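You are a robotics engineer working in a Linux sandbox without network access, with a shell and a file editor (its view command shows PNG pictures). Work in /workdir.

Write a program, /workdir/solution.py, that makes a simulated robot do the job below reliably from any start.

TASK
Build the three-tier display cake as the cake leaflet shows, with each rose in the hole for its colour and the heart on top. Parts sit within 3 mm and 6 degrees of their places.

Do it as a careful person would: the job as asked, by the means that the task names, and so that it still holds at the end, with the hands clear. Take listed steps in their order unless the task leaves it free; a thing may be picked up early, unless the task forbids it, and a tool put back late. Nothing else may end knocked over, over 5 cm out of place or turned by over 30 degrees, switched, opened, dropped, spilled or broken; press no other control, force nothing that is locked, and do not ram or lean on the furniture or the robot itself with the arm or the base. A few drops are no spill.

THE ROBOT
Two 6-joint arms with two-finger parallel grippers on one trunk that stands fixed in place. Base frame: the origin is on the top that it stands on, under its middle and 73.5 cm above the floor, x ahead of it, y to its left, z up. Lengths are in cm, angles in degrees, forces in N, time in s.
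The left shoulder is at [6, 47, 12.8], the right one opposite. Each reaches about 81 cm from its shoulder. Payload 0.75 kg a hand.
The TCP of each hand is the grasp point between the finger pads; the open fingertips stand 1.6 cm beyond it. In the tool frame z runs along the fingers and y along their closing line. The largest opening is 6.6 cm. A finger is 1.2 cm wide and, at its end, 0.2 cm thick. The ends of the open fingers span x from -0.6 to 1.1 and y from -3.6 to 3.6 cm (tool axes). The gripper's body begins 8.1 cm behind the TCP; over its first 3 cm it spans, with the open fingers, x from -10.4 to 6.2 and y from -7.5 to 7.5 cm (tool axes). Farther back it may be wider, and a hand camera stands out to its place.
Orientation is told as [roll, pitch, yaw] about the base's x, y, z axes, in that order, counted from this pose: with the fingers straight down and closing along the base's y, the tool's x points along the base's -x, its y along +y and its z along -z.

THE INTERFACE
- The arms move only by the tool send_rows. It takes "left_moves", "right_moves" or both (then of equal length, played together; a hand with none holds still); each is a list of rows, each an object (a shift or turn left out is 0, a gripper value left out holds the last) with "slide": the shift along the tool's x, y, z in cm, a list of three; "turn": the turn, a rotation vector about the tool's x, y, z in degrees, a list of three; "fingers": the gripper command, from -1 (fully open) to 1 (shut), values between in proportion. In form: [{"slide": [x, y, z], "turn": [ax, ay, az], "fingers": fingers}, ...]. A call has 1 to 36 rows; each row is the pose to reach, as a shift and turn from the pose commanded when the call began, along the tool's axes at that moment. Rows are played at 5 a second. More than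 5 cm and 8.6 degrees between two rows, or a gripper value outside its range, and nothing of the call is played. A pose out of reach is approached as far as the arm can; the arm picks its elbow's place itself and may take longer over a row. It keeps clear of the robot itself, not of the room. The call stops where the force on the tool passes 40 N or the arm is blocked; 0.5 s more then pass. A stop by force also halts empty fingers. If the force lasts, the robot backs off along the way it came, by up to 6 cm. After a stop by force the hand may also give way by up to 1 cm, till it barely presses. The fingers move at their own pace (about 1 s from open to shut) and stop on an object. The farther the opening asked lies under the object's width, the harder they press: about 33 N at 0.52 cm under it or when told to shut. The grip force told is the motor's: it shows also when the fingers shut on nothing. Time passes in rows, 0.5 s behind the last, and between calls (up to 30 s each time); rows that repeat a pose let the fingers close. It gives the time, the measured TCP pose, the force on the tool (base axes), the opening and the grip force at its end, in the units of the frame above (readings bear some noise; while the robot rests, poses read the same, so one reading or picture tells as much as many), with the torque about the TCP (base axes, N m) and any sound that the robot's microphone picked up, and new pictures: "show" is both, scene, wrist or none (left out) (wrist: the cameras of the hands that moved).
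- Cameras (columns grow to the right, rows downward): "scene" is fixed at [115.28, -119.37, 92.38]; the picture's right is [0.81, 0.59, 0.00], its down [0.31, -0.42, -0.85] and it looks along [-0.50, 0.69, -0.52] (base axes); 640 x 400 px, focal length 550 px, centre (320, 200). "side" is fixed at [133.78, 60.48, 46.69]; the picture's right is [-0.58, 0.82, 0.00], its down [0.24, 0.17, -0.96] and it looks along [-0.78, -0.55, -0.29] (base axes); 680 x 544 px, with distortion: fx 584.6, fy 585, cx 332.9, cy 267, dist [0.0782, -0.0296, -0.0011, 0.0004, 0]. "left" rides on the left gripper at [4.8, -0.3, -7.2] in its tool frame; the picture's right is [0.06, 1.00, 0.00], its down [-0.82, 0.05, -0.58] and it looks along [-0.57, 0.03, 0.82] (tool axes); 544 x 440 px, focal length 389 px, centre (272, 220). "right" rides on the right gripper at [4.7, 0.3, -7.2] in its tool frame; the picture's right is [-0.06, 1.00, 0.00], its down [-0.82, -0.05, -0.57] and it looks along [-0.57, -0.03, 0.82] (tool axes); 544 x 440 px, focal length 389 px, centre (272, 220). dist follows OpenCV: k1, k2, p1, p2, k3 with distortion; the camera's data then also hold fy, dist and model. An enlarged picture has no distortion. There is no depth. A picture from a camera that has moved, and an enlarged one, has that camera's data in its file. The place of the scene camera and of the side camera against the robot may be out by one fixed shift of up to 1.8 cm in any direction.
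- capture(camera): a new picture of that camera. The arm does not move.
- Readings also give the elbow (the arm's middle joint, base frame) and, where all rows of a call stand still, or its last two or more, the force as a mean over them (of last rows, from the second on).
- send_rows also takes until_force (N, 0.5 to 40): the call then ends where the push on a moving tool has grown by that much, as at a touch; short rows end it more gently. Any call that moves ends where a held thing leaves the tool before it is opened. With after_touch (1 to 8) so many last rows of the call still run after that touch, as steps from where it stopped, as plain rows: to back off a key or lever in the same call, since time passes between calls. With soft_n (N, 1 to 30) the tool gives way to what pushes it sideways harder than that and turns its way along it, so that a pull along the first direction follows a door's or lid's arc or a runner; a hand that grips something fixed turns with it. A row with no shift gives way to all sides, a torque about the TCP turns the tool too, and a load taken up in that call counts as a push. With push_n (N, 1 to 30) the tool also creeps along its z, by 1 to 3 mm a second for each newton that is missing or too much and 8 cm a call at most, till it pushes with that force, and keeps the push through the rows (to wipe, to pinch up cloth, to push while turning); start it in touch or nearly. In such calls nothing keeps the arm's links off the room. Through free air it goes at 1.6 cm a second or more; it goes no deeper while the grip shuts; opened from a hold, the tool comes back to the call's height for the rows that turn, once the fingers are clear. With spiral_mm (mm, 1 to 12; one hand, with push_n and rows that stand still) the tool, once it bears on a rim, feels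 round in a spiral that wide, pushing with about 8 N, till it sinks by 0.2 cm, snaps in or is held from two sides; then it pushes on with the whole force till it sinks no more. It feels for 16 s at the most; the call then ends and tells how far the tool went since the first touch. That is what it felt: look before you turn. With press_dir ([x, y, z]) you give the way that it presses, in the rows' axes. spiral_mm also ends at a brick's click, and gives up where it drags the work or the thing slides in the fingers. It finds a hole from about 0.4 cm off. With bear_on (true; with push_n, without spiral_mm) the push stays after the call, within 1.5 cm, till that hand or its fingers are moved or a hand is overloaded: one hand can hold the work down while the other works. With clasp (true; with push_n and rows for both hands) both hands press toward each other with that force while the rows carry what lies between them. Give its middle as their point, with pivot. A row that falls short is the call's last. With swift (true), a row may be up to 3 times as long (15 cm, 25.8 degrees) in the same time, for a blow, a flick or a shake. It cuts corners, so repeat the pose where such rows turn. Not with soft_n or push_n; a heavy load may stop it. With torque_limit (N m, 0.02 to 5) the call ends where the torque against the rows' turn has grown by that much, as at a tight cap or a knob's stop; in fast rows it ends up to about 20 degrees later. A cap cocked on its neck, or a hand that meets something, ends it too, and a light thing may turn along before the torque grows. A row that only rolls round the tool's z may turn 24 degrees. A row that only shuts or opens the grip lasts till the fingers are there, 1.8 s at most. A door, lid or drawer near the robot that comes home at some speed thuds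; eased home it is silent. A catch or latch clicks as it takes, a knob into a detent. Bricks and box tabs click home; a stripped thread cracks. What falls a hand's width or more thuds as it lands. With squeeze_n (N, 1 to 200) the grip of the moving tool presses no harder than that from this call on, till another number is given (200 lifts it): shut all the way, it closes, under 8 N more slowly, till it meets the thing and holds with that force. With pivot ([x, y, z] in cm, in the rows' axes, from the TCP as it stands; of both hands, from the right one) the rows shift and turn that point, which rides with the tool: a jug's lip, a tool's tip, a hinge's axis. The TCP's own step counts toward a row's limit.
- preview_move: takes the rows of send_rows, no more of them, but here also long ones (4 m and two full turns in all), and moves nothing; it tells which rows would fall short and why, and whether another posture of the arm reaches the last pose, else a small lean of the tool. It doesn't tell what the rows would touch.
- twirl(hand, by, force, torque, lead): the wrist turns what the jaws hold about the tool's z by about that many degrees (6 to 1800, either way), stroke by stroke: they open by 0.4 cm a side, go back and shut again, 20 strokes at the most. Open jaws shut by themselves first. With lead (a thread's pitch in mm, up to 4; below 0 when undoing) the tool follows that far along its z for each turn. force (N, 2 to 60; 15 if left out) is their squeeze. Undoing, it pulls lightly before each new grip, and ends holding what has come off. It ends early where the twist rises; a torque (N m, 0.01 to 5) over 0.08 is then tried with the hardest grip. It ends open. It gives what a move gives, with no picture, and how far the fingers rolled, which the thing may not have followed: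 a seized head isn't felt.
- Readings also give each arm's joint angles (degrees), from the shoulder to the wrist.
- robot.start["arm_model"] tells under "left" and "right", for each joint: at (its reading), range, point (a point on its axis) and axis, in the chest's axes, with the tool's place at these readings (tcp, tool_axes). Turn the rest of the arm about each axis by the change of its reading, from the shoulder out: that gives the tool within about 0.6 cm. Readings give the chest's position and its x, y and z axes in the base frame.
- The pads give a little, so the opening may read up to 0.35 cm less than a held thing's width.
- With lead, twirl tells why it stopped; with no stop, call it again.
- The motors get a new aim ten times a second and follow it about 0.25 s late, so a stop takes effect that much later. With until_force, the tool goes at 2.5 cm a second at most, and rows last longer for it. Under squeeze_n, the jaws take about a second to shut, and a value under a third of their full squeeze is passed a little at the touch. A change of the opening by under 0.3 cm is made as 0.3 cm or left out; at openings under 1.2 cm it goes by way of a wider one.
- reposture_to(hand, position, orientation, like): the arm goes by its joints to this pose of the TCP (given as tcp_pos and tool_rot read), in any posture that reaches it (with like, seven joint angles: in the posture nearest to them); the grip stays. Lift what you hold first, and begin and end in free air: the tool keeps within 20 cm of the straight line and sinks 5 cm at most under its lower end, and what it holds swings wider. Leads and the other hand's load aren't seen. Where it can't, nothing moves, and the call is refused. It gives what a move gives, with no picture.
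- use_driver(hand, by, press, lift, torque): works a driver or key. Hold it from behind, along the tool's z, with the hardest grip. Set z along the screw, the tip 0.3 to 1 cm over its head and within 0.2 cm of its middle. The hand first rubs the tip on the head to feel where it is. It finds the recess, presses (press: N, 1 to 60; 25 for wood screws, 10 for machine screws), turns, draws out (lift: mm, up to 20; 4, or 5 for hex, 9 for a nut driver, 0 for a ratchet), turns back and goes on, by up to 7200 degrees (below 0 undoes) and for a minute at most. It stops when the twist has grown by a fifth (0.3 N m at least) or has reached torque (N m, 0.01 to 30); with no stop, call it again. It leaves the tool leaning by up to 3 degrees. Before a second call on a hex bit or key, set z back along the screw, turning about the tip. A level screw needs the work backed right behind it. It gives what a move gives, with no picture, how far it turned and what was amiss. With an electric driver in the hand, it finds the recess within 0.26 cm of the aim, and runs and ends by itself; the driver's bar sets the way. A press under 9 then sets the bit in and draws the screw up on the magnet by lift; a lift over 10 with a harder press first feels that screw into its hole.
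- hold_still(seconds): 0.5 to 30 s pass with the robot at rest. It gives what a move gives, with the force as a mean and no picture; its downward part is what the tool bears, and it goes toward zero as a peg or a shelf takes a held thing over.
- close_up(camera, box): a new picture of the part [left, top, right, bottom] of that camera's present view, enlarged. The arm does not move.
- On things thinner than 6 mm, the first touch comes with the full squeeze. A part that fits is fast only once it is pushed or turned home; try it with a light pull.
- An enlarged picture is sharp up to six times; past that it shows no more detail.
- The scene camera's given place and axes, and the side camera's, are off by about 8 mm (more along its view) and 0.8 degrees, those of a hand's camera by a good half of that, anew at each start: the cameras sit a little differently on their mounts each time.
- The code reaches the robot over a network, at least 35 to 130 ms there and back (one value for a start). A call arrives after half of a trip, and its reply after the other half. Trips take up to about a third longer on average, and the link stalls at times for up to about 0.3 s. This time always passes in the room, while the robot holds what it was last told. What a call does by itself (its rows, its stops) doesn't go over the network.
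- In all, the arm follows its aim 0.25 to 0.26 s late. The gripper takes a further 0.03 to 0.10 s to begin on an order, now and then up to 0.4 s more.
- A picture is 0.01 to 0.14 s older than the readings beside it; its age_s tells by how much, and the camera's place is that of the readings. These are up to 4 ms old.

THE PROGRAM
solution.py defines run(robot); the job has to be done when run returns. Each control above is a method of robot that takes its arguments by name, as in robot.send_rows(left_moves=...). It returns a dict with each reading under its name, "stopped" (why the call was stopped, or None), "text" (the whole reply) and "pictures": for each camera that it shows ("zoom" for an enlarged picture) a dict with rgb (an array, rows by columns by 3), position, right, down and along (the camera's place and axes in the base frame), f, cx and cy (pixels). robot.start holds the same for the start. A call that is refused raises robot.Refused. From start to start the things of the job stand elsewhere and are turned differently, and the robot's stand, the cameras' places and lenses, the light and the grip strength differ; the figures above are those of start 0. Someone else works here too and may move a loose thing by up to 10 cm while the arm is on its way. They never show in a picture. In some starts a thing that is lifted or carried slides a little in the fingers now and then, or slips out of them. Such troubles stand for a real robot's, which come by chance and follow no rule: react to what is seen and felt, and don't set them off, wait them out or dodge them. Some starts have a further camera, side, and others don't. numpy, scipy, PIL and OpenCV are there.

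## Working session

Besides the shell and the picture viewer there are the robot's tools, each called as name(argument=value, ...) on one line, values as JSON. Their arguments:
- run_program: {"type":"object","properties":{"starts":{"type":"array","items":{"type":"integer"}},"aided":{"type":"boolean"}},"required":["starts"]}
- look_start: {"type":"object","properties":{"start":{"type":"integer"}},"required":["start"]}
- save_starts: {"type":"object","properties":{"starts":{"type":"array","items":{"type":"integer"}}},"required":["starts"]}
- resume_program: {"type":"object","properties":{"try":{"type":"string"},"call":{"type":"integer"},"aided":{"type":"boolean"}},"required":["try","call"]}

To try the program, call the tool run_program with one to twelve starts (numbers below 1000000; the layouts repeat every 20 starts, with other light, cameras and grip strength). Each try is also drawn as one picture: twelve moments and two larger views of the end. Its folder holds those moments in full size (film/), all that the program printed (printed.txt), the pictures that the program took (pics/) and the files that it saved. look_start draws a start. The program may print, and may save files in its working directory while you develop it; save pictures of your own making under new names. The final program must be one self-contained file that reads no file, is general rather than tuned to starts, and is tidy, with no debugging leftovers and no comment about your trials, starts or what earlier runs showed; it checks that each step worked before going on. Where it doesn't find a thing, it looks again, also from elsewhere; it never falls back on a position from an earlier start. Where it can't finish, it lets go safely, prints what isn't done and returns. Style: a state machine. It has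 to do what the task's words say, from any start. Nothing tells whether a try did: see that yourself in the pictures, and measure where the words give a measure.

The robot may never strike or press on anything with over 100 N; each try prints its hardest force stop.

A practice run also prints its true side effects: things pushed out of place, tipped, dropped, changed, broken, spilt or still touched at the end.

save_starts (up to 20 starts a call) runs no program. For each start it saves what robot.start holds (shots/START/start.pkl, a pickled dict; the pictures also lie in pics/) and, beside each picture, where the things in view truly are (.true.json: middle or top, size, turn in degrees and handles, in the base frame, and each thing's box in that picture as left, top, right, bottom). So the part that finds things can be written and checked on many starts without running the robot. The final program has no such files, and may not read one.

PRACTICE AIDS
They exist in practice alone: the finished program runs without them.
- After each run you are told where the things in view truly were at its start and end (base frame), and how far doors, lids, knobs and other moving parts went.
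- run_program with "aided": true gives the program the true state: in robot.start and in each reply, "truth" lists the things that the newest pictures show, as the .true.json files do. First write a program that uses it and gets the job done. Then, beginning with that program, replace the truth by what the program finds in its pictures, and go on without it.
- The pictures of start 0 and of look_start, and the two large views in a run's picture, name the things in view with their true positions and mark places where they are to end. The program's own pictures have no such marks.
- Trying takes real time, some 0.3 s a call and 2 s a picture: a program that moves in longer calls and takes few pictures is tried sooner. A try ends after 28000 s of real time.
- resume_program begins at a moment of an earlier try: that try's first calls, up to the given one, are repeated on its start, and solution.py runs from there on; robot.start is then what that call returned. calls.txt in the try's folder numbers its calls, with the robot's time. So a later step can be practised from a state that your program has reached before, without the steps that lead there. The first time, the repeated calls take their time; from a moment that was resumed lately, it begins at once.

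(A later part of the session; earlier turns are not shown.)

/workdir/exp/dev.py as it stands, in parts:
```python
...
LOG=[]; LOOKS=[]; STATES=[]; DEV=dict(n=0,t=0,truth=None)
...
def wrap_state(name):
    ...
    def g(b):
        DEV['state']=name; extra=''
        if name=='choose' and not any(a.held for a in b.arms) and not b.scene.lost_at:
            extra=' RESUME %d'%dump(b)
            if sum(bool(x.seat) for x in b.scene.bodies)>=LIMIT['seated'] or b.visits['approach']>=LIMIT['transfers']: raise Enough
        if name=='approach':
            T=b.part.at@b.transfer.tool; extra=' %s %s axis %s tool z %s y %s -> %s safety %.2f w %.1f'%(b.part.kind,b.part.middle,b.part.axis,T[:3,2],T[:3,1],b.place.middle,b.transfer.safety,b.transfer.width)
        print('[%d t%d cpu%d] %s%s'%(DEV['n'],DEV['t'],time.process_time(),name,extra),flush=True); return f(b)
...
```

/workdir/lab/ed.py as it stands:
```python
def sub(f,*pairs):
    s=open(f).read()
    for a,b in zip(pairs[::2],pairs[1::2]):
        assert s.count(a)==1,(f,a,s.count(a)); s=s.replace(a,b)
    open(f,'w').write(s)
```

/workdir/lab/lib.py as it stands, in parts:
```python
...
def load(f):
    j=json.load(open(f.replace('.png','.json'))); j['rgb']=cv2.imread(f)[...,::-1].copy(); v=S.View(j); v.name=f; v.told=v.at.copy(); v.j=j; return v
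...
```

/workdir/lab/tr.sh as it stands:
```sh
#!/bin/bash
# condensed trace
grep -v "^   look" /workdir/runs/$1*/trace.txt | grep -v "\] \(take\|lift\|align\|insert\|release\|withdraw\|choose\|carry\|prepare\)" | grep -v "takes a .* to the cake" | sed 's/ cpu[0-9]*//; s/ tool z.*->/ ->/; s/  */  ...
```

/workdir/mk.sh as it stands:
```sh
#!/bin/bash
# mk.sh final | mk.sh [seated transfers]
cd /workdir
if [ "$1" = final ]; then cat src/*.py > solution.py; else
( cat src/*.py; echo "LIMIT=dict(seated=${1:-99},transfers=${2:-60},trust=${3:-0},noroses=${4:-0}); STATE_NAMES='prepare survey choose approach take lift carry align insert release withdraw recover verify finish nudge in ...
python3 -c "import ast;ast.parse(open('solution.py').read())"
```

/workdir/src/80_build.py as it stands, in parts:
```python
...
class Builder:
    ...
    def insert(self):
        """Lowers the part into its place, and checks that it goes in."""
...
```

View /workdir/v/c2b_0.png

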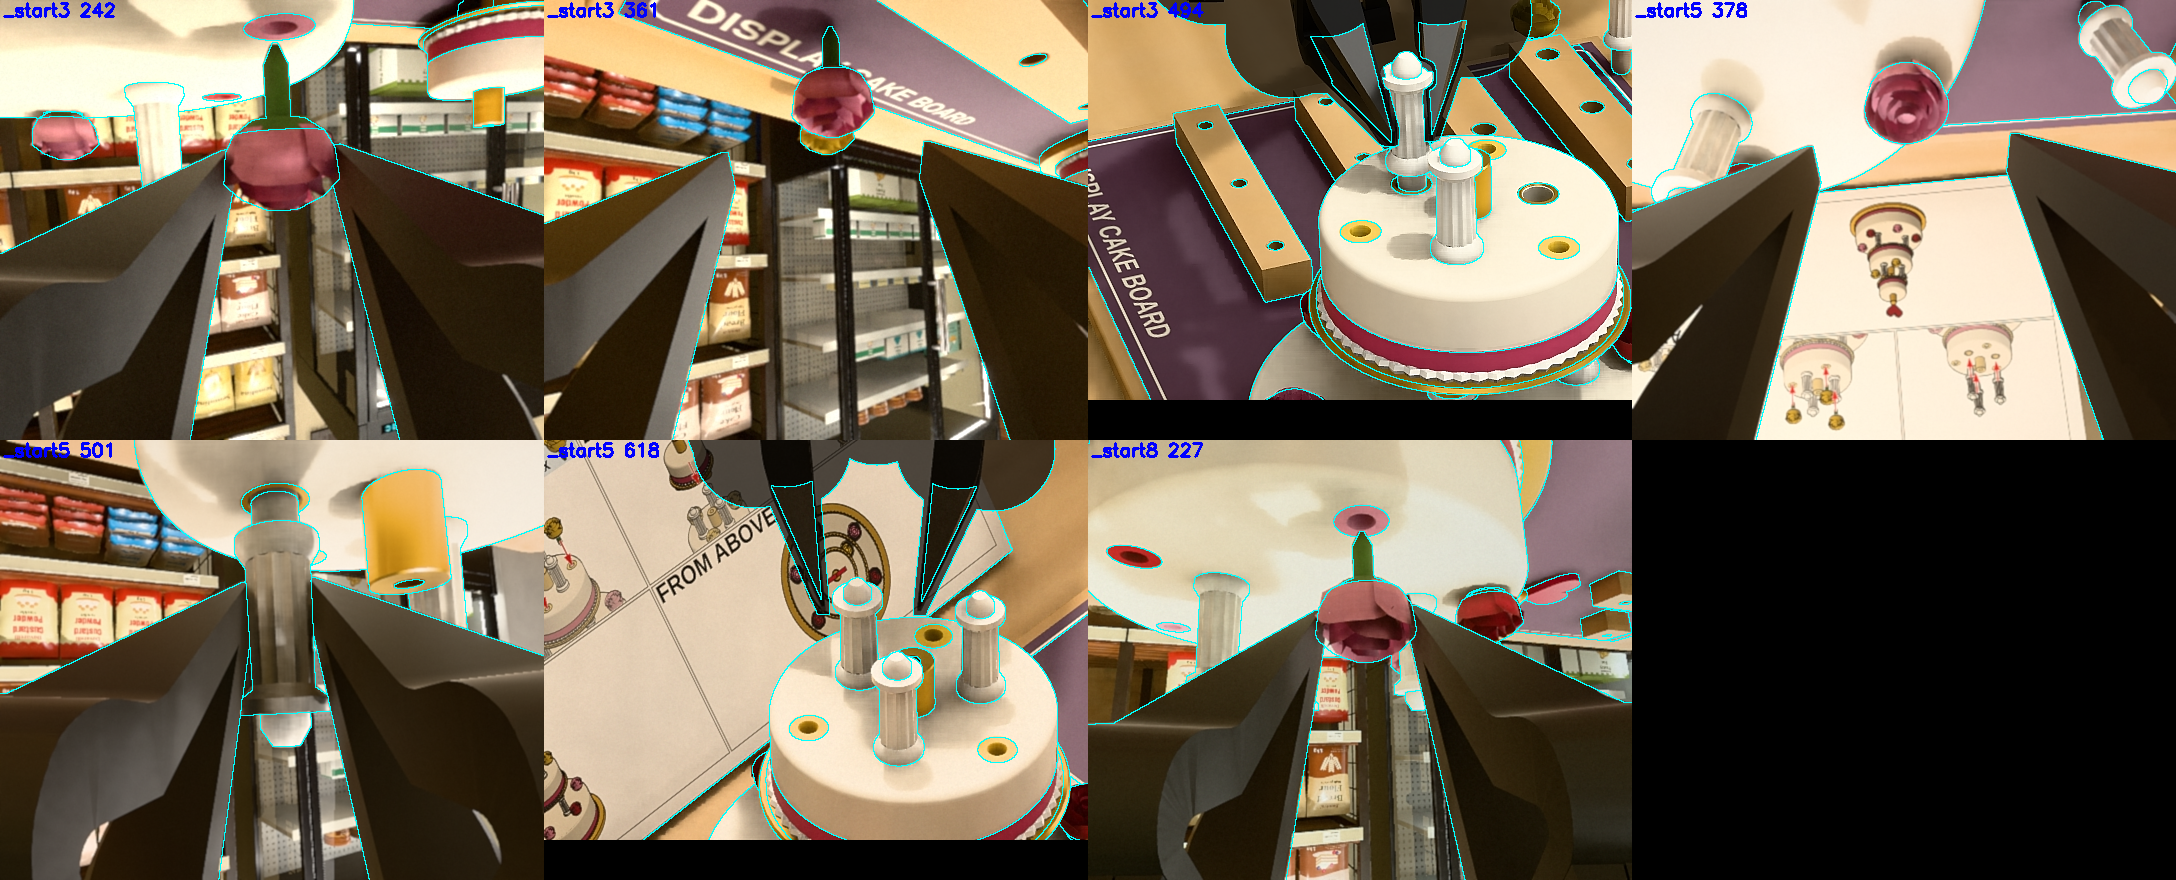

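run_program(starts=[20,24,46,47,30,32], aided=true)

```text
start 20: the program ran to its end; ended at 1683 s after 1410 calls; force stops 0; side effects: none; picture: runs/017_start20/film.png
truly, at the start (base frame, cm): bottom tier middle [47.0, -0.9, 4.1], turned 69.0 degrees; pillar middle [46.7, -30.8, 3.6], turned -113.0 degrees; pillar middle [57.9, -20.6, 3.0], turned -26.0 degrees; pillar middle [45.2, -41.9, 1.0], turned 5.0 degrees; pillar middle [46.4, -26.6, 3.3], turned -16.0 degrees; pillar middle [52.2, -23.6, 4.5], turned 88.0 degrees; red rose middle [62.5, -24.6, 3.0], turned -82.0 degrees; red rose middle [50.7, -36.1, 1.8], turned -91.0 degrees; middle tier middle [38.5, 22.5, 4.9], turned 90.0 degrees; red rose middle [56.1, 24.4, 3.0], turned -63.0 degrees; pink rose middle [51.8, -32.1, 2.3], turned -61.0 degrees; pink rose middle [30.2, -25.4, 1.8], turned 66.0 degrees; pillar middle [62.8, -16.6, 2.2], turned -129.0 degrees; pink rose middle [64.9, 11.4, 1.8], turned -11.0 degrees; yellow rose middle [46.3, -18.6, 3.0], turned -103.0 degrees; yellow rose middle [57.4, -27.9, 3.0], turned -76.0 degrees
truly, at the end (base frame, cm): bottom tier middle [47.2, -1.0, 4.1], turned 69.0 degrees; pillar middle [46.5, -30.8, 3.3], turned -137.0 degrees; pillar middle [42.9, 0.6, 8.5], turned -99.0 degrees; pillar middle [47.9, -5.6, 9.5], turned 101.0 degrees; pillar middle [46.5, -26.7, 3.3], turned -16.0 degrees; pillar middle [50.8, 1.9, 8.5], turned 100.0 degrees; red rose middle [62.5, -24.6, 3.0], turned -82.0 degrees; red rose middle [50.7, -36.1, 1.8], turned -91.0 degrees; middle tier middle [40.6, 18.1, 4.9], turned -30.0 degrees; red rose middle [56.1, 24.4, 3.0], turned -63.0 degrees; pink rose middle [51.8, -32.2, 2.3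], turned -61.0 degrees; pink rose middle [30.2, -25.4, 1.8], turned 66.0 degrees; pillar middle [62.9, -16.6, 2.2], turned -129.0 degrees; pink rose middle [64.9, 11.4, 1.8], turned -11.0 degrees; yellow rose middle [46.3, -18.6, 3.0], turned -103.0 degrees; yellow rose middle [57.4, -27.9, 3.0], turned -76.0 degrees
seated 3 visits {'survey': 1, 'approach': 13, 'recover': 0} calls 1410 cpu 210 MB 388

start 24: the program ran to its end; ended at 582 s after 420 calls; force stops 0; side effects: none; picture: runs/017_start24/film.png
truly, at the start (base frame, cm): bottom tier middle [42.5, -2.5, 4.1], turned 90.0 degrees; pillar middle [45.6, -24.7, 4.5], turned -108.0 degrees; pillar middle [49.8, -21.6, 4.5], turned 36.0 degrees; pillar middle [40.4, -25.0, 4.0], turned 139.0 degrees; pillar middle [32.6, -39.6, 4.5], turned 4.0 degrees; pillar middle [59.4, -8.9, 4.5], turned -15.0 degrees; red rose middle [30.1, -31.0, 1.8], turned -65.0 degrees; red rose middle [61.8, -16.5, 3.0], turned -39.0 degrees; middle tier middle [38.5, 17.5, 4.9], turned 90.0 degrees; red rose middle [61.3, 20.1, 3.0], turned -34.0 degrees; pink rose middle [47.5, -17.2, 3.0], turned 79.0 degrees; pink rose middle [61.6, -38.2, 3.0], turned -7.0 degrees; pillar middle [51.5, -31.5, 4.5], turned -139.0 degrees; pink rose middle [52.2, 12.2, 3.0], turned -171.0 degrees; yellow rose middle [33.4, -18.5, 3.0], turned 61.0 degrees; yellow rose middle [45.3, -32.0, 2.2], turned 60.0 degrees
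truly, at the end (base frame, cm): bottom tier middle [42.5, -2.5, 4.1], turned 90.0 degrees; pillar middle [39.6, -2.5, 17.6], turned -66.0 degrees; pillar middle [44.8, -6.5, 8.5], turned 57.0 degrees; pillar middle [44.0, 0.0, 17.6], turned -145.0 degrees; pillar middle [43.9, -5.1, 17.6], turned 148.0 degrees; pillar middle [44.8, 1.4, 8.5], turned 2.0 degrees; red rose middle [30.1, -31.0, 1.8], turned -65.0 degrees; red rose middle [61.8, -16.5, 3.0], turned -39.0 degrees; middle tier middle [42.5, -2.5, 14.7], turned -31.0 degrees; red rose middle [61.3, 20.1, 3.0], turned -34.0 degrees; pink rose middle [47.5, -17.2, 3.0], turned 79.0 degrees; pink rose middle [61.6, -38.2, 3.0], turned -7.0 degrees; pillar middle [37.9, -2.5, 8.5], turned -98.0 degrees; pink rose middle [52.2, 12.2, 3.0], turned -171.0 degrees; yellow rose middle [33.4, -18.5, 3.0], turned 61.0 degrees; yellow rose middle [45.3, -32.0, 2.2], turned 59.0 degrees
seated 8 visits {'survey': 3, 'approach': 8, 'recover': 0} calls 420 cpu 93 MB 384

start 46: the program ran to its end; ended at 625 s after 485 calls; force stops 0; side effects: none; picture: runs/017_start46/film.png
truly, at the start (base frame, cm): bottom tier middle [42.5, -2.5, 4.1], turned 90.0 degrees; pillar middle [40.3, -39.7, 4.5], turned -98.0 degrees; pillar middle [45.7, -38.4, 4.5], turned -129.0 degrees; pillar middle [36.0, -24.0, 4.7], turned -27.0 degrees; pillar middle [31.4, -39.4, 4.5], turned 166.0 degrees; pillar middle [32.3, -34.7, 4.5], turned -160.0 degrees; red rose middle [63.2, -14.3, 3.0], turned 55.0 degrees; red rose middle [45.5, -24.3, 2.3], turned -86.0 degrees; middle tier middle [38.5, 17.5, 4.9], turned 90.0 degrees; red rose middle [54.6, 13.6, 3.0], turned 134.0 degrees; pink rose middle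 [30.5, -28.9, 1.8], turned -98.0 degrees; pink rose middle [41.8, -30.0, 3.4], turned 133.0 degrees; pillar middle [58.3, 0.8, 4.5], turned 24.0 degrees; pink rose middle [61.1, 7.5, 3.0], turned -80.0 degrees; yellow rose middle [39.2, -18.5, 3.0], turned 37.0 degrees; yellow rose middle [42.1, -24.1, 3.4], turned -95.0 degrees
truly, at the end (base frame, cm): bottom tier middle [42.5, -2.5, 4.1], turned 90.0 degrees; pillar middle [44.0, -0.1, 17.6], turned -114.0 degrees; pillar middle [44.8, 1.5, 8.5], turned -114.0 degrees; pillar middle [44.8, -6.5, 8.5], turned 15.0 degrees; pillar middle [44.0, -5.1, 17.6], turned 168.0 degrees; pillar middle [37.9, -2.6, 8.5], turned -30.0 degrees; red rose middle [63.2, -14.3, 3.0], turned 55.0 degrees; red rose middle [45.5, -24.3, 2.3], turned -85.0 degrees; middle tier middle [42.5, -2.6, 14.7], turned 90.0 degrees; red rose middle [54.6, 13.6, 3.0], turned 134.0 degrees; pink rose middle [30.5, -28.9, 1.8], turned -98.0 degrees; pink rose middle [41.8, -30.0, 3.4], turned 133.0 degrees; pillar middle [39.6, -2.6, 17.6], turned 24.0 degrees; pink rose middle [61.1, 7.5, 3.0], turned -80.0 degrees; yellow rose middle [39.2, -18.5, 3.0], turned 37.0 degrees; yellow rose middle [42.1, -24.1, 3.4], turned -95.0 degrees
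seated 8 visits {'survey': 4, 'approach': 10, 'recover': 0} calls 485 cpu 104 MB 389

start 47: the program ran to its end; ended at 555 s after 381 calls; force stops 0; side effects: none; picture: runs/017_start47/film.png
truly, at the start (base frame, cm): bottom tier middle [42.9, -2.2, 4.1], turned 90.0 degrees; pillar middle [59.1, -8.1, 4.5], turned -129.0 degrees; pillar middle [63.8, -36.0, 4.5], turned -123.0 degrees; pillar middle [53.2, -19.5, 4.5], turned 162.0 degrees; pillar middle [33.6, -21.0, 4.5], turned -74.0 degrees; pillar middle [47.7, -38.2, 4.5], turned 64.0 degrees; red rose middle [30.4, -37.9, 1.8], turned 159.0 degrees; red rose middle [62.0, -41.0, 1.8], turned -73.0 degrees; middle tier middle [38.9, 17.8, 4.9], turned 90.0 degrees; red rose middle [63.7, 31.3, 3.0], turned 30.0 degrees; pink rose middle [52.7, -37.3, 3.0], turned 58.0 degrees; pink rose middle [63.3, -1.1, 3.0], turned 162.0 degrees; pillar middle [58.2, -18.4, 4.5], turned 60.0 degrees; pink rose middle [56.2, -0.2, 3.0], turned 1.0 degrees; yellow rose middle [42.4, -29.6, 3.5], turned -168.0 degrees; yellow rose middle [63.8, -23.8, 3.0], turned -130.0 degrees
truly, at the end (base frame, cm): bottom tier middle [42.9, -2.2, 4.1], turned 90.0 degrees; pillar middle [45.2, -6.2, 8.5], turned -92.0 degrees; pillar middle [44.4, -4.8, 17.6], turned -72.0 degrees; pillar middle [38.3, -2.2, 8.5], turned -132.0 degrees; pillar middle [40.0, -2.3, 17.6], turned -72.0 degrees; pillar middle [44.3, 0.3, 17.6], turned -118.0 degrees; red rose middle [30.4, -37.9, 1.8], turned 159.0 degrees; red rose middle [62.0, -41.0, 1.8], turned -73.0 degrees; middle tier middle [42.9, -2.2, 14.7], turned -30.0 degrees; red rose middle [63.7, 31.3, 3.0], turned 30.0 degrees; pink rose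 middle [52.7, -37.3, 3.0], turned 58.0 degrees; pink rose middle [63.3, -1.1, 3.0], turned 162.0 degrees; pillar middle [45.2, 1.7, 8.5], turned 81.0 degrees; pink rose middle [56.2, -0.2, 3.0], turned 1.0 degrees; yellow rose middle [42.5, -29.6, 3.4], turned -167.0 degrees; yellow rose middle [63.8, -23.8, 3.0], turned -130.0 degrees
seated 9 visits {'survey': 1, 'approach': 9, 'recover': 0} calls 381 cpu 98 MB 371

start 30: the program ran to its end; ended at 1009 s after 778 calls; force stops 0; side effects: none; picture: runs/017_start30/film.png
truly, at the start (base frame, cm): bottom tier middle [53.4, 0.2, 4.1], turned -17.0 degrees; pillar middle [33.5, -21.7, 1.4], turned -89.0 degrees; pillar middle [30.2, -31.0, 1.0], turned -93.0 degrees; pillar middle [42.8, -41.7, 1.0], turned -179.0 degrees; pillar middle [50.8, -36.1, 3.3], turned 0.0 degrees; pillar middle [51.4, -17.4, 3.3], turned -16.0 degrees; red rose middle [66.7, -23.7, 3.0], turned -101.0 degrees; red rose middle [56.8, -32.5, 2.3], turned 77.0 degrees; middle tier middle [43.5, 22.5, 4.9], turned 90.0 degrees; red rose middle [44.0, 41.1, 1.8], turned 74.0 degrees; pink rose middle [50.2, -21.9, 2.3], turned -61.0 degrees; pink rose middle [66.6, -28.7, 3.0], turned 172.0 degrees; pillar middle [65.3, -17.2, 4.5], turned -138.0 degrees; pink rose middle [44.8, 36.2, 3.0], turned -70.0 degrees; yellow rose middle [69.8, -9.4, 1.8], turned 148.0 degrees; yellow rose middle [39.8, -11.8, 3.0], turned -98.0 degrees
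truly, at the end (base frame, cm): bottom tier middle [53.4, 0.1, 4.1], turned -17.0 degrees; pillar middle [56.5, -3.2, 8.5], turned -161.0 degrees; pillar middle [50.5, -0.6, 17.6], turned 140.0 degrees; pillar middle [55.4, -2.0, 17.6], turned 147.0 degrees; pillar middle [48.9, -1.0, 8.5], turned 15.0 degrees; pillar middle [54.2, 2.9, 17.6], turned 70.0 degrees; red rose middle [66.7, -23.7, 3.0], turned -101.0 degrees; red rose middle [56.8, -32.6, 2.3], turned 77.0 degrees; middle tier middle [53.3, 0.1, 14.7], turned -136.0 degrees; red rose middle [44.0, 41.1, 1.8], turned 74.0 degrees; pink rose middle [50.3, -21.9, 2.4], turned -61.0 degrees; pink rose middle [66.6, -28.7, 3.0], turned 172.0 degrees; pillar middle [54.7, 4.5, 8.5], turned -106.0 degrees; pink rose middle [44.8, 36.2, 3.0], turned -70.0 degrees; yellow rose middle [69.8, -9.4, 1.8], turned 148.0 degrees; yellow rose middle [39.8, -11.8, 3.0], turned -98.0 degrees
seated 8 visits {'survey': 3, 'approach': 13, 'recover': 1} calls 778 cpu 120 MB 360

start 32: the program ran to its end; ended at 520 s after 380 calls; force stops 0; side effects: none; picture: runs/017_start32/film.png
truly, at the start (base frame, cm): bottom tier middle [42.5, 2.5, 4.1], turned 90.0 degrees; pillar middle [31.2, -31.1, 4.5], turned -29.0 degrees; pillar middle [47.6, -35.0, 4.5], turned -69.0 degrees; pillar middle [61.4, -25.8, 4.5], turned -1.0 degrees; pillar middle [63.6, -18.8, 4.5], turned 15.0 degrees; pillar middle [41.3, -34.0, 4.5], turned 22.0 degrees; red rose middle [62.0, -14.2, 3.0], turned -89.0 degrees; red rose middle [61.2, -33.4, 3.0], turned 165.0 degrees; middle tier middle [41.5, 23.6, 4.9], turned 92.0 degrees; red rose middle [59.7, 11.3, 3.0], turned -120.0 degrees; pink rose middle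 [32.6, -18.2, 3.0], turned 13.0 degrees; pink rose middle [51.5, -22.5, 2.9], turned -161.0 degrees; pillar middle [41.5, -12.8, 4.5], turned -84.0 degrees; pink rose middle [56.1, 35.4, 3.0], turned 82.0 degrees; yellow rose middle [52.2, -14.2, 3.0], turned 41.0 degrees; yellow rose middle [57.2, -9.4, 3.0], turned 176.0 degrees
truly, at the end (base frame, cm): bottom tier middle [42.5, 2.5, 4.1], turned 90.0 degrees; pillar middle [44.0, 0.0, 17.6], turned -36.0 degrees; pillar middle [39.6, 2.5, 17.6], turned 36.0 degrees; pillar middle [44.8, 6.5, 8.5], turned 35.0 degrees; pillar middle [37.9, 2.5, 8.5], turned 46.0 degrees; pillar middle [44.0, 5.0, 17.6], turned 24.0 degrees; red rose middle [62.0, -14.2, 3.0], turned -89.0 degrees; red rose middle [61.2, -33.4, 3.0], turned 165.0 degrees; middle tier middle [42.5, 2.5, 14.7], turned -150.0 degrees; red rose middle [59.7, 11.3, 3.0], turned -120.0 degrees; pink rose middle [32.6, -18.2, 3.0], turned 13.0 degrees; pink rose middle [51.5, -22.5, 2.9], turned -161.0 degrees; pillar middle [44.8, -1.5, 8.5], turned -68.0 degrees; pink rose middle [56.1, 35.4, 3.0], turned 82.0 degrees; yellow rose middle [52.2, -14.2, 3.0], turned 41.0 degrees; yellow rose middle [57.2, -9.4, 3.0], turned 176.0 degrees
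seated 9 visits {'survey': 1, 'approach': 10, 'recover': 0} calls 380 cpu 81 MB 390
```

```bash
cd /workdir; tail -3 net/v2.log; for s in 24 46 47 32; do echo == $s; lab/tr.sh 017_start$s 150; done
```

```text
7000 loss 0.5355 t 1373
7250 loss 0.5030 t 1417
7500 loss 0.4750 t 1461
== 24

[17 t22] survey
 MISSED 25 [-0.45 -0.03 -0.76 0.56 0.74 -0.14] q [-30.89 13.24 81.47 -4.12 70.21 -39. ] err [-0.37 -0.02 1.33 0.16 -0.4 -0.21] extra [-0.15 -0.12 0.93
Not found: heart
[46 t84] approach pillar [60.1 -7.66 4.54] axis [-0. 0. 1.] -> [45.49 2.72 5.26] safety 2.00 w 1.8 OK
[85 t130] approach pillar [ 50.48 -20.34 4.52] axis [-0. -0.01 1. ] -> [45.5 -5.21 5.25] safety 2.00 w 1.8 OK
[122 t175] approach pillar [ 52.15 -30.26 4.54] axis [ 0.01 -0.01 1. ] -> [38.59 -1.21 5.24] safety 2.00 w 1.8 OK
[160 t225] approach middle [39.17 18.86 4.94] axis [-0. -0.02 1. ] -> [43.19 -1.23 11.04] safety 2.00 w 1.7 OK
[203 t283] approach pillar [ 41.02 -23.77 4.04] axis [ 0.81 -0.01 0.59] -> [44.7 1.26 14.32] safety 1.56 w 1.8 OK
[237 t328] approach pillar [ 33.24 -38.35 4.5 ] axis [0.01 0.04 1. ] -> [44.67 -3.73 14.3 ] safety 2.00 w 1.8 OK
[267 t369] approach pillar [ 46.25 -23.52 4.48] axis [0. 0.01 1. ] -> [40.27 -1.18 14.35] safety 2.00 w 1.8 OK
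[304 t413] approach top [30.23 32.18 3.9 ] axis [-0.27 -0.07 0.96] -> [43.17 -1.21 20.15] safety 2.00 w 1.7
 MISSED 335 [ 0.05 -0.16 -0.82 0.59 0.48 0.32] q [-64.75 29.38 53.17 38.04 63.04 -53.28] err [-0.05 0.83 -0.14 0.01 0.27 -0.32] extra [-0. 0.18 -0.29 
[358 t487] survey
Not found: heart
[389 t535] survey
Not found: heart
[419 t578] finish
Not in place: 3 x red rose, 3 x pink rose, 3 x yellow rose, 1 x heart
== 46

[17 t22] survey
Not found: nothing
The left arm takes a heart to a better spot.
[46 t82] approach heart [42.18 32.63 1.88] axis [ 0.99 0.1 -0.06] -> [52.13 21.31 1.24] safety 1.22 w 4.5
 MISSED 67 [ 0.05 -0.22 0.98 -0.97 -0.46 0.39] q [-11.83 46.49 61.86 -58.16 93.1 115.71] err [-0.01 -0.94 0.19 -0.94 -0.05 -0.14] extra [-0.02 -0.76 -
 MISSED 68 [ 0.05 -0.28 0.83 -1.44 -0.36 0.02] q [-11.84 46.87 61.68 -58.48 93.38 116.54] err [-0.01 -0.45 -0.17 -1.25 0.28 0.27] extra [-0.02 -0.97 -
The heart doesn't go in.
The heart doesn't go in.
The heart doesn't go in.
The heart doesn't go in.
The heart doesn't go in.
 MISSED 137 [-0.12 -0.34 1.26 -1.21 -0.5 -0.21] q [-11.95 47.46 61.72 -58.47 93.33 116.48] err [-0.19 -1.11 0.07 -1. 0.47 -0.01] extra [-0.06 -0.78 0.
[145 t187] approach pillar [ 47.81 -36.12 4.51] axis [0. 0. 1.] -> [46.97 3.84 5.24] safety 2.00 w 1.8
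 MISSED 170 [ 0.08 0.27 0.82 0.81 -0.14 0.3 ] q [ 37.46 40.3 64.36 54.57 58.96 -86.39] err [-0. 0.01 -1.21 0.33 0.71 0.24] extra [ 0.05 -0.29 -0.6 0.1
 MISSED 171 [ 0.09 0.25 0.78 1.13 -0.21 -0.32] q [ 37.48 39.91 65.3 55.12 58.01 -86.49] err [ 0.01 -0.39 -0.26 0.87 -0.23 -0.1 ] extra [ 0.05 -0.28 -0
The pillar doesn't go in. OK
[196 t249] approach pillar [ 38.12 -21.64 4.74] axis [0.02 0.02 1. ] -> [46.96 -4.19 5.23] safety 2.00 w 1.8 OK
[232 t294] approach pillar [ 34.41 -32.42 4.49] axis [-0.01 -0. 1. ] -> [40.06 -0.15 5.22] safety 2.00 w 1.8 OK
[267 t340] approach middle [40.65 19.85 4.85] axis [-0.01 -0. 1. ] -> [44.65 -0.17 11.02] safety 2.00 w 1.7 OK
[304 t389] approach pillar [ 42.4 -37.38 4.57] axis [0. 0.01 1. ] -> [46.12 2.29 14.33] safety 2.00 w 1.8 OK
[340 t437] approach pillar [ 33.51 -37.11 4.48] axis [-0. -0. 1.] -> [46.11 -2.71 14.29] safety 2.00 w 1.8 OK
[384 t490] approach pillar [60.53 3.09 4.58] axis [ 0. -0.05 1. ] -> [41.73 -0.24 14.33] safety 1.85 w 1.8 OK
[418 t534] approach top [32.55 35.36 4.22] axis [-0.24 -0.11 0.96] -> [44.61 -0.26 20.12] safety 2.00 w 1.7 OK
[452 t576] approach heart [51.91 21.34 4.1 ] axis [ 0.06 -0.22 0.97] -> [44.64 -0.3 25.01] safety 1.37 w 0.6
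The heart is not where it was.
[470 t602] survey
Not found: nothing
[476 t612] survey
Not found: nothing
[480 t617] survey
Not found: nothing
[484 t622] finish
Not in place: 3 x red rose, 3 x pink rose, 3 x yellow rose, 1 x heart
== 47

[17 t23] survey
Not found: red rose, red rose
[44 t79] approach pillar [ 59.28 -18.99 4.52] axis [-0. -0. 1.] -> [46.16 1.21 5.26] safety 2.00 w 1.8 OK
[96 t142] approach pillar [60.09 -8.69 4.51] axis [-0.01 -0. 1. ] -> [46.2 -6.71 5.25] safety 2.00 w 1.8 OK
[126 t178] approach pillar [ 54.28 -20.05 4.52] axis [-0. 0. 1.] -> [39.27 -2.74 5.24] safety 2.00 w 1.8 OK
[160 t224] approach middle [39.88 17.36 4.88] axis [-0. -0. 1.] -> [43.88 -2.74 11.05] safety 2.00 w 1.7 OK
[192 t271] approach pillar [ 48.75 -38.81 4.51] axis [0.02 0.02 1. ] -> [45.27 -0.29 14.32] safety 2.00 w 1.8 OK
[233 t340] approach pillar [ 64.86 -36.55 4.49] axis [0. 0.01 1. ] -> [45.29 -5.36 14.32] safety 2.00 w 1.8 OK
[269 t386] approach pillar [ 34.65 -21.59 4.45] axis [-0.01 -0.02 1. ] -> [40.98 -2.79 14.31] safety 2.00 w 1.8 OK
[305 t430] approach top [42.4 30.08 4.49] axis [ 0. -0. 1.] -> [43.9 -2.82 20.12] safety 2.00 w 1.7 OK
[342 t489] approach heart [58.81 29.7 1.79] axis [ 0.98 0.11 -0.17] -> [43.9 -2.85 25.02] safety 0.39 w 4.5
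 MISSED 344 [ 0.26 0.58 0.53 -0.13 -0.59 0.45] q [-15.65 40.75 56.4 -1.39 76.95 -24.35] err [ 0.63 -0.5 -0.08 0.02 -0.03 0.18] extra [ 0.33 -0.07 -0.0
[379 t548] verify
[381 t554] finish
Not in place: 3 x red rose, 3 x pink rose, 3 x yellow rose
== 32

[17 t21] survey
Not found: nothing
The left arm takes a heart to a better spot.
[46 t83] approach heart [53.68 27.83 2.31] axis [-0.25 0.93 0.26] -> [51.13 24.58 1.24] safety 1.14 w 3.8
[82 t133] approach pillar [ 62.63 -25.25 4.52] axis [0.01 0.02 1. ] -> [45.92 7.05 5.23] safety 2.00 w 1.8 OK
[119 t180] approach pillar [ 42.62 -12.22 4.49] axis [-0. 0.01 1. ] -> [45.93 -0.94 5.23] safety 2.00 w 1.8 OK
[149 t212] approach pillar [ 64.79 -18.31 4.54] axis [-0.04 0.03 1. ] -> [39.08 3.04 5.21] safety 2.00 w 1.8 OK
[179 t251] approach middle [42.71 24.15 4.82] axis [-0. 0.01 1. ] -> [43.7 3.02 11.01] safety 2.00 w 1.7 OK
[211 t298] approach pillar [ 42.41 -33.43 4.51] axis [-0. -0. 1.] -> [45.12 5.52 14.33] safety 2.00 w 1.8 OK
[247 t345] approach pillar [ 32.29 -30.5 4.43] axis [-0. -0.02 1. ] -> [45.13 0.5 14.32] safety 2.00 w 1.8 OK
[277 t382] approach pillar [ 48.73 -34.41 4.49] axis [ 0.01 -0. 1. ] -> [40.76 3.07 14.32] safety 2.00 w 1.8 OK
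[312 t429] approach top [30.17 39.5 3.83] axis [-0.26 -0.09 0.96] -> [43.69 3.13 20.12] safety 2.00 w 1.7 OK
[346 t473] approach heart [51.26 24.61 4.41] axis [-0.03 -0.06 1. ] -> [43.69 3.15 25.05] safety 2.00 w 0.6 OK
[379 t515] verify
[380 t519] finish
Not in place: 3 x red rose, 3 x pink rose, 3 x yellow rose
```

```bash
cd /workdir && python3 - <<'E'
import pickle,numpy as np,collections
for s in (20,24,46,47,30,32):
    L=pickle.load(open(f'runs/017_start{s}/log.pkl','rb'))
    W=collections.defaultdict(list); t=0
    for a,b in zip(L,L[1:]):
        dt=b.get('time_s',t)-t; t=b.get('time_s',t)
        W[b['call']].append((b['wall']-a['wall'],dt,b['cpu']-a['cpu']))
    print(s,'wall',round(L[-1]['wall']-L[0]['wall']),'t0',round(L[0]['wall'])%100000,{k:(len(v),*np.round(np.sum(v,0)).astype(int).tolist()) for k,v in W.items()})
E
```

```text
20 wall 5349 t0 90139 {'reposture_to': (2, 4, 3, 0), 'send_rows': (752, 4650, 1634, 172), 'capture': (403, 366, 0, 6), 'close_up': (239, 217, 0, 5), 'hold_still': (14, 112, 46, 27)}
24 wall 1280 t0 90158 {'reposture_to': (2, 4, 3, 0), 'send_rows': (220, 985, 530, 51), 'capture': (113, 102, 0, 2), 'close_up': (74, 70, 0, 4), 'hold_still': (11, 119, 48, 35)}
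46 wall 1500 t0 90139 {'reposture_to': (2, 4, 3, 0), 'send_rows': (247, 1169, 570, 63), 'capture': (119, 105, 0, 2), 'close_up': (104, 97, 0, 5), 'hold_still': (13, 125, 51, 33)}
47 wall 1281 t0 90161 {'reposture_to': (2, 3, 3, 0), 'send_rows': (200, 1013, 513, 69), 'capture': (94, 94, 0, 1), 'close_up': (75, 75, 0, 3), 'hold_still': (10, 96, 39, 25)}
30 wall 2774 t0 90136 {'reposture_to': (3, 5, 4, 0), 'send_rows': (446, 2422, 955, 82), 'capture': (173, 142, 0, 2), 'close_up': (141, 110, 0, 3), 'hold_still': (15, 95, 50, 31)}
32 wall 1197 t0 90138 {'reposture_to': (2, 4, 3, 0), 'send_rows': (181, 933, 476, 50), 'capture': (103, 86, 0, 1), 'close_up': (83, 65, 0, 2), 'hold_still': (11, 110, 40, 28)}
```

```bash
cd /workdir; pgrep -af "lab/" ; tail -2 net/v2.log; for s in 20 30; do echo == $s; lab/tr.sh 017_start$s 130 | grep -v MISSED | uniq -c | cut -c4- | head -50; done
```

```text
7250 loss 0.5030 t 1417
7500 loss 0.4750 t 1461
== 20
   1 
   1 [17 t22] survey
   1 Not found: heart
   1 [46 t85] approach pillar [ 52.14 -24.07 4.5 ] axis [0. 0. 1.] -> [50.53 1.5 5.25] safety 2.00 w 1.8 OK
   1 [83 t131] approach pillar [ 57.84 -21.03 2.97] axis [-0.82 -0.4 0.41] -> [42.65 0.25 5.24] safety 1.39 w 1.8 OK
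   1 [117 t172] approach pillar [ 45.21 -42.37 1.03] axis [-0.1 1. 0. ] -> [47.72 -5.97 5.24] safety 1.29 w 1.8
   4 The pillar doesn't go in.
   1 [233 t298] approach pillar [ 35.93 -31.48 4.65] axis [0. 0. 1.] -> [47.78 -5.97 5.24] safety 2.00 w 1.8 OK
   1 [263 t334] approach middle [38.46 22.06 4.85] axis [ 0.01 -0.01 1. ] -> [46.99 -1.38 11.03] safety 2.00 w 1.7
   4 The middle tier doesn't go in.
   1 [382 t490] approach middle [40.43 18.05 4.84] axis [-0. 0. 1.] -> [46.98 -1.36 11.02] safety 2.00 w 1.7
   4 The middle tier doesn't go in.
   1 [522 t652] approach middle [40.59 17.84 4.85] axis [-0. -0. 1.] -> [47. -1.37 11.01] safety 2.00 w 1.7
   4 The middle tier doesn't go in.
   1 [679 t831] approach middle [40.45 18.08 4.85] axis [-0. -0. 1.] -> [47.01 -1.38 11. ] safety 2.00 w 1.7
   4 The middle tier doesn't go in.
   1 [785 t957] approach middle [40.38 18.01 4.86] axis [ 0. -0. 1.] -> [47.02 -1.39 11. ] safety 2.00 w 1.7
   4 The middle tier doesn't go in.
   1 [893 t1085] approach middle [40.36 18.04 4.85] axis [-0. -0. 1.] -> [47.04 -1.39 11. ] safety 2.00 w 1.7
   4 The middle tier doesn't go in.
   1 [1010 t1222] approach middle [40.41 17.9 4.84] axis [-0. -0. 1.] -> [47.06 -1.4 11. ] safety 2.00 w 1.7
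   4 The middle tier doesn't go in.
   1 [1128 t1356] approach middle [40.32 17.96 4.85] axis [-0. -0. 1.] -> [47.06 -1.41 10.99] safety 2.00 w 1.7
   4 The middle tier doesn't go in.
   1 [1241 t1490] approach middle [40.54 17.91 4.85] axis [-0. -0. 1.] -> [47.09 -1.43 10.99] safety 2.00 w 1.7
   4 The middle tier doesn't go in.
== 30
   1 
   1 [17 t22] survey
   1 Not found: red rose, red rose, pink rose
   1 The left arm takes a heart to a better spot.
   1 [42 t71] approach heart [71.1 25.05 1.5 ] axis [-0.92 0.38 0.05] -> [57.16 21.76 1.24] safety 0.73 w 4.5
   1 [82 t123] approach pillar [ 67.48 -19.45 4.56] axis [-0.01 -0. 1. ] -> [56.92 2.33 5.25] safety 2.00 w 1.8 OK
   1 [116 t167] approach pillar [ 35.64 -23.95 1.28] axis [-0.99 -0.04 -0.16] -> [58.7 -5.39 5.25] safety 1.48 w 1.8 OK
   1 [153 t216] approach pillar [ 52.94 -38.31 3.35] axis [-0. -0.02 1. ] -> [51.08 -3.08 5.23] safety 2.00 w 1.8 OK
   1 [183 t251] approach middle [45.65 20.28 4.85] axis [0. 0. 1.] -> [55.58 -2.03 11.04] safety 2.00 w 1.7 OK
   1 [216 t299] approach pillar [ 44.92 -43.94 0.98] axis [ 0.03 -1. -0.01] -> [56.47 0.68 14.36] safety 1.11 w 1.8
   5 The pillar doesn't go in.
   1 [344 t452] approach pillar [ 43.16 -33.24 4.65] axis [-0. -0. 1.] -> [56.27 0.41 14.35] safety 1.99 w 1.8
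   3 The pillar doesn't go in.
   1  STOP 455 stopped in row 3 (right hand): the held thing left the tool; the commanded pose is now the measured one
   1 In state insert: the right arm: stopped in row 3 (right hand): the held thing left the tool; the commanded pose is now the measure
   1 [455 t578] recover
   1 The pillar is not where it was.
   1 [459 t581] survey
   1 Not found: pillar, red rose, red rose
   1 [471 t608] approach pillar [ 53.61 -19.6 3.4 ] axis [0.81 0.07 0.58] -> [56.28 0.64 14.35] safety 1.25 w 1.8
   1 [517 t663] approach pillar [ 32.45 -33.29 1.07] axis [-1. 0.04 0.01] -> [52.71 -2.71 14.32] safety 1.38 w 1.8 OK
   1 [557 t712] survey
   1 Not found: nothing
   1 The left arm takes a pillar to a better spot.
   1 [585 t755] approach pillar [69.73 7.27 2.21] axis [-1. 0.09 0. ] -> [41.41 11.26 2.19] safety 0.40 w 1.8
   1 The left arm takes a pillar to a better spot.
   1 [628 t815] approach pillar [44.75 11.03 2.47] axis [ 1. 0.07 -0.01] -> [46.29 14.08 2.19] safety 1.18 w 1.8
   1 [656 t853] approach pillar [44.71 11.24 2.23] axis [-0.51 -0.86 0.03] -> [57.55 -4.14 14.27] safety 1.27 w 1.8 OK
   1 [692 t909] approach top [66.07 38.64 4.23] axis [0.09 0.28 0.96] -> [55.49 -2.07 20.11] safety 2.00 w 1.7 OK
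```

View /workdir/runs/017_start32/film.png

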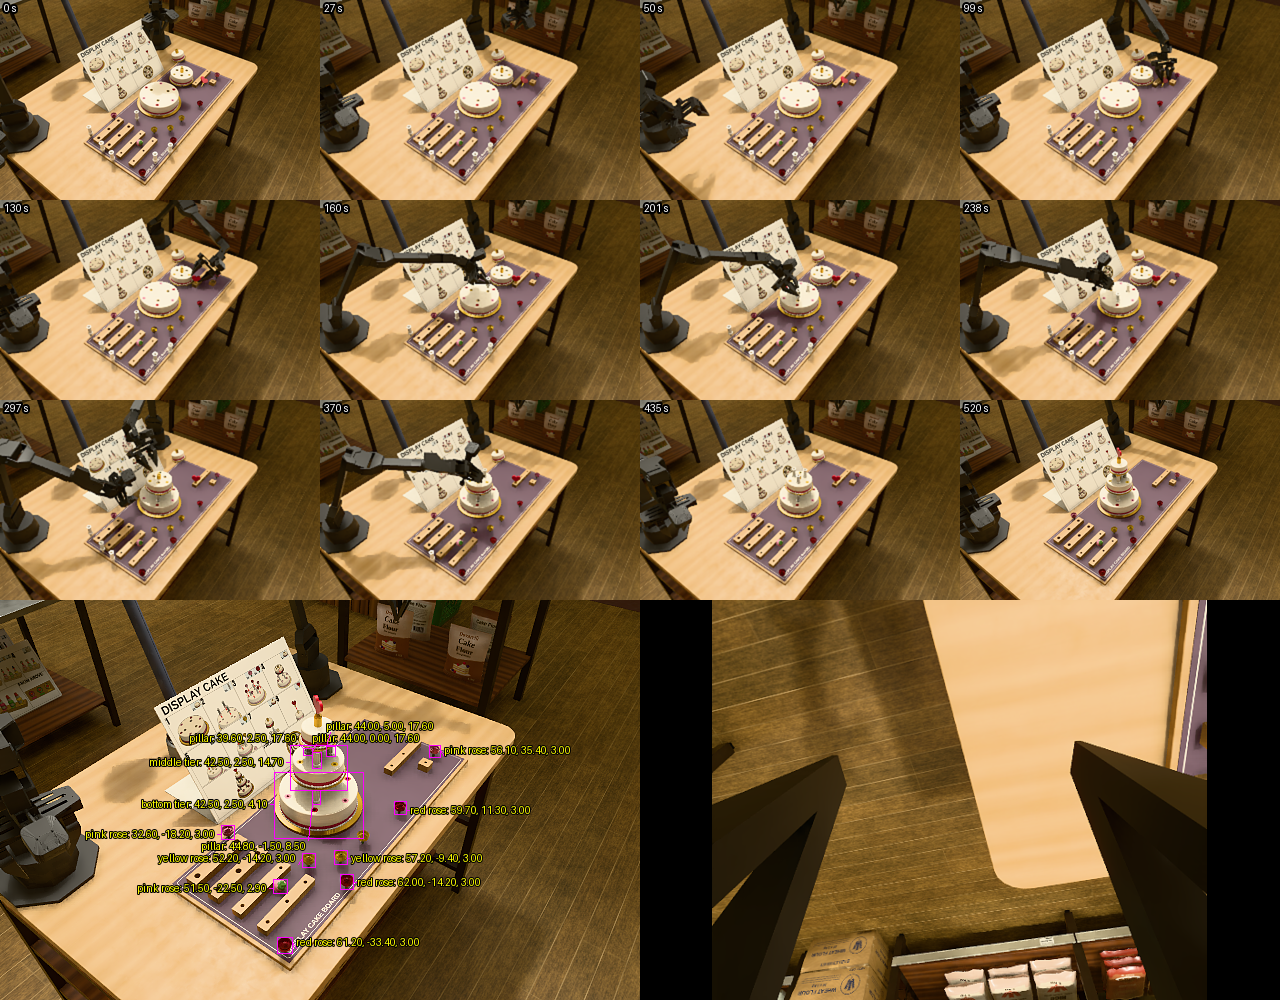

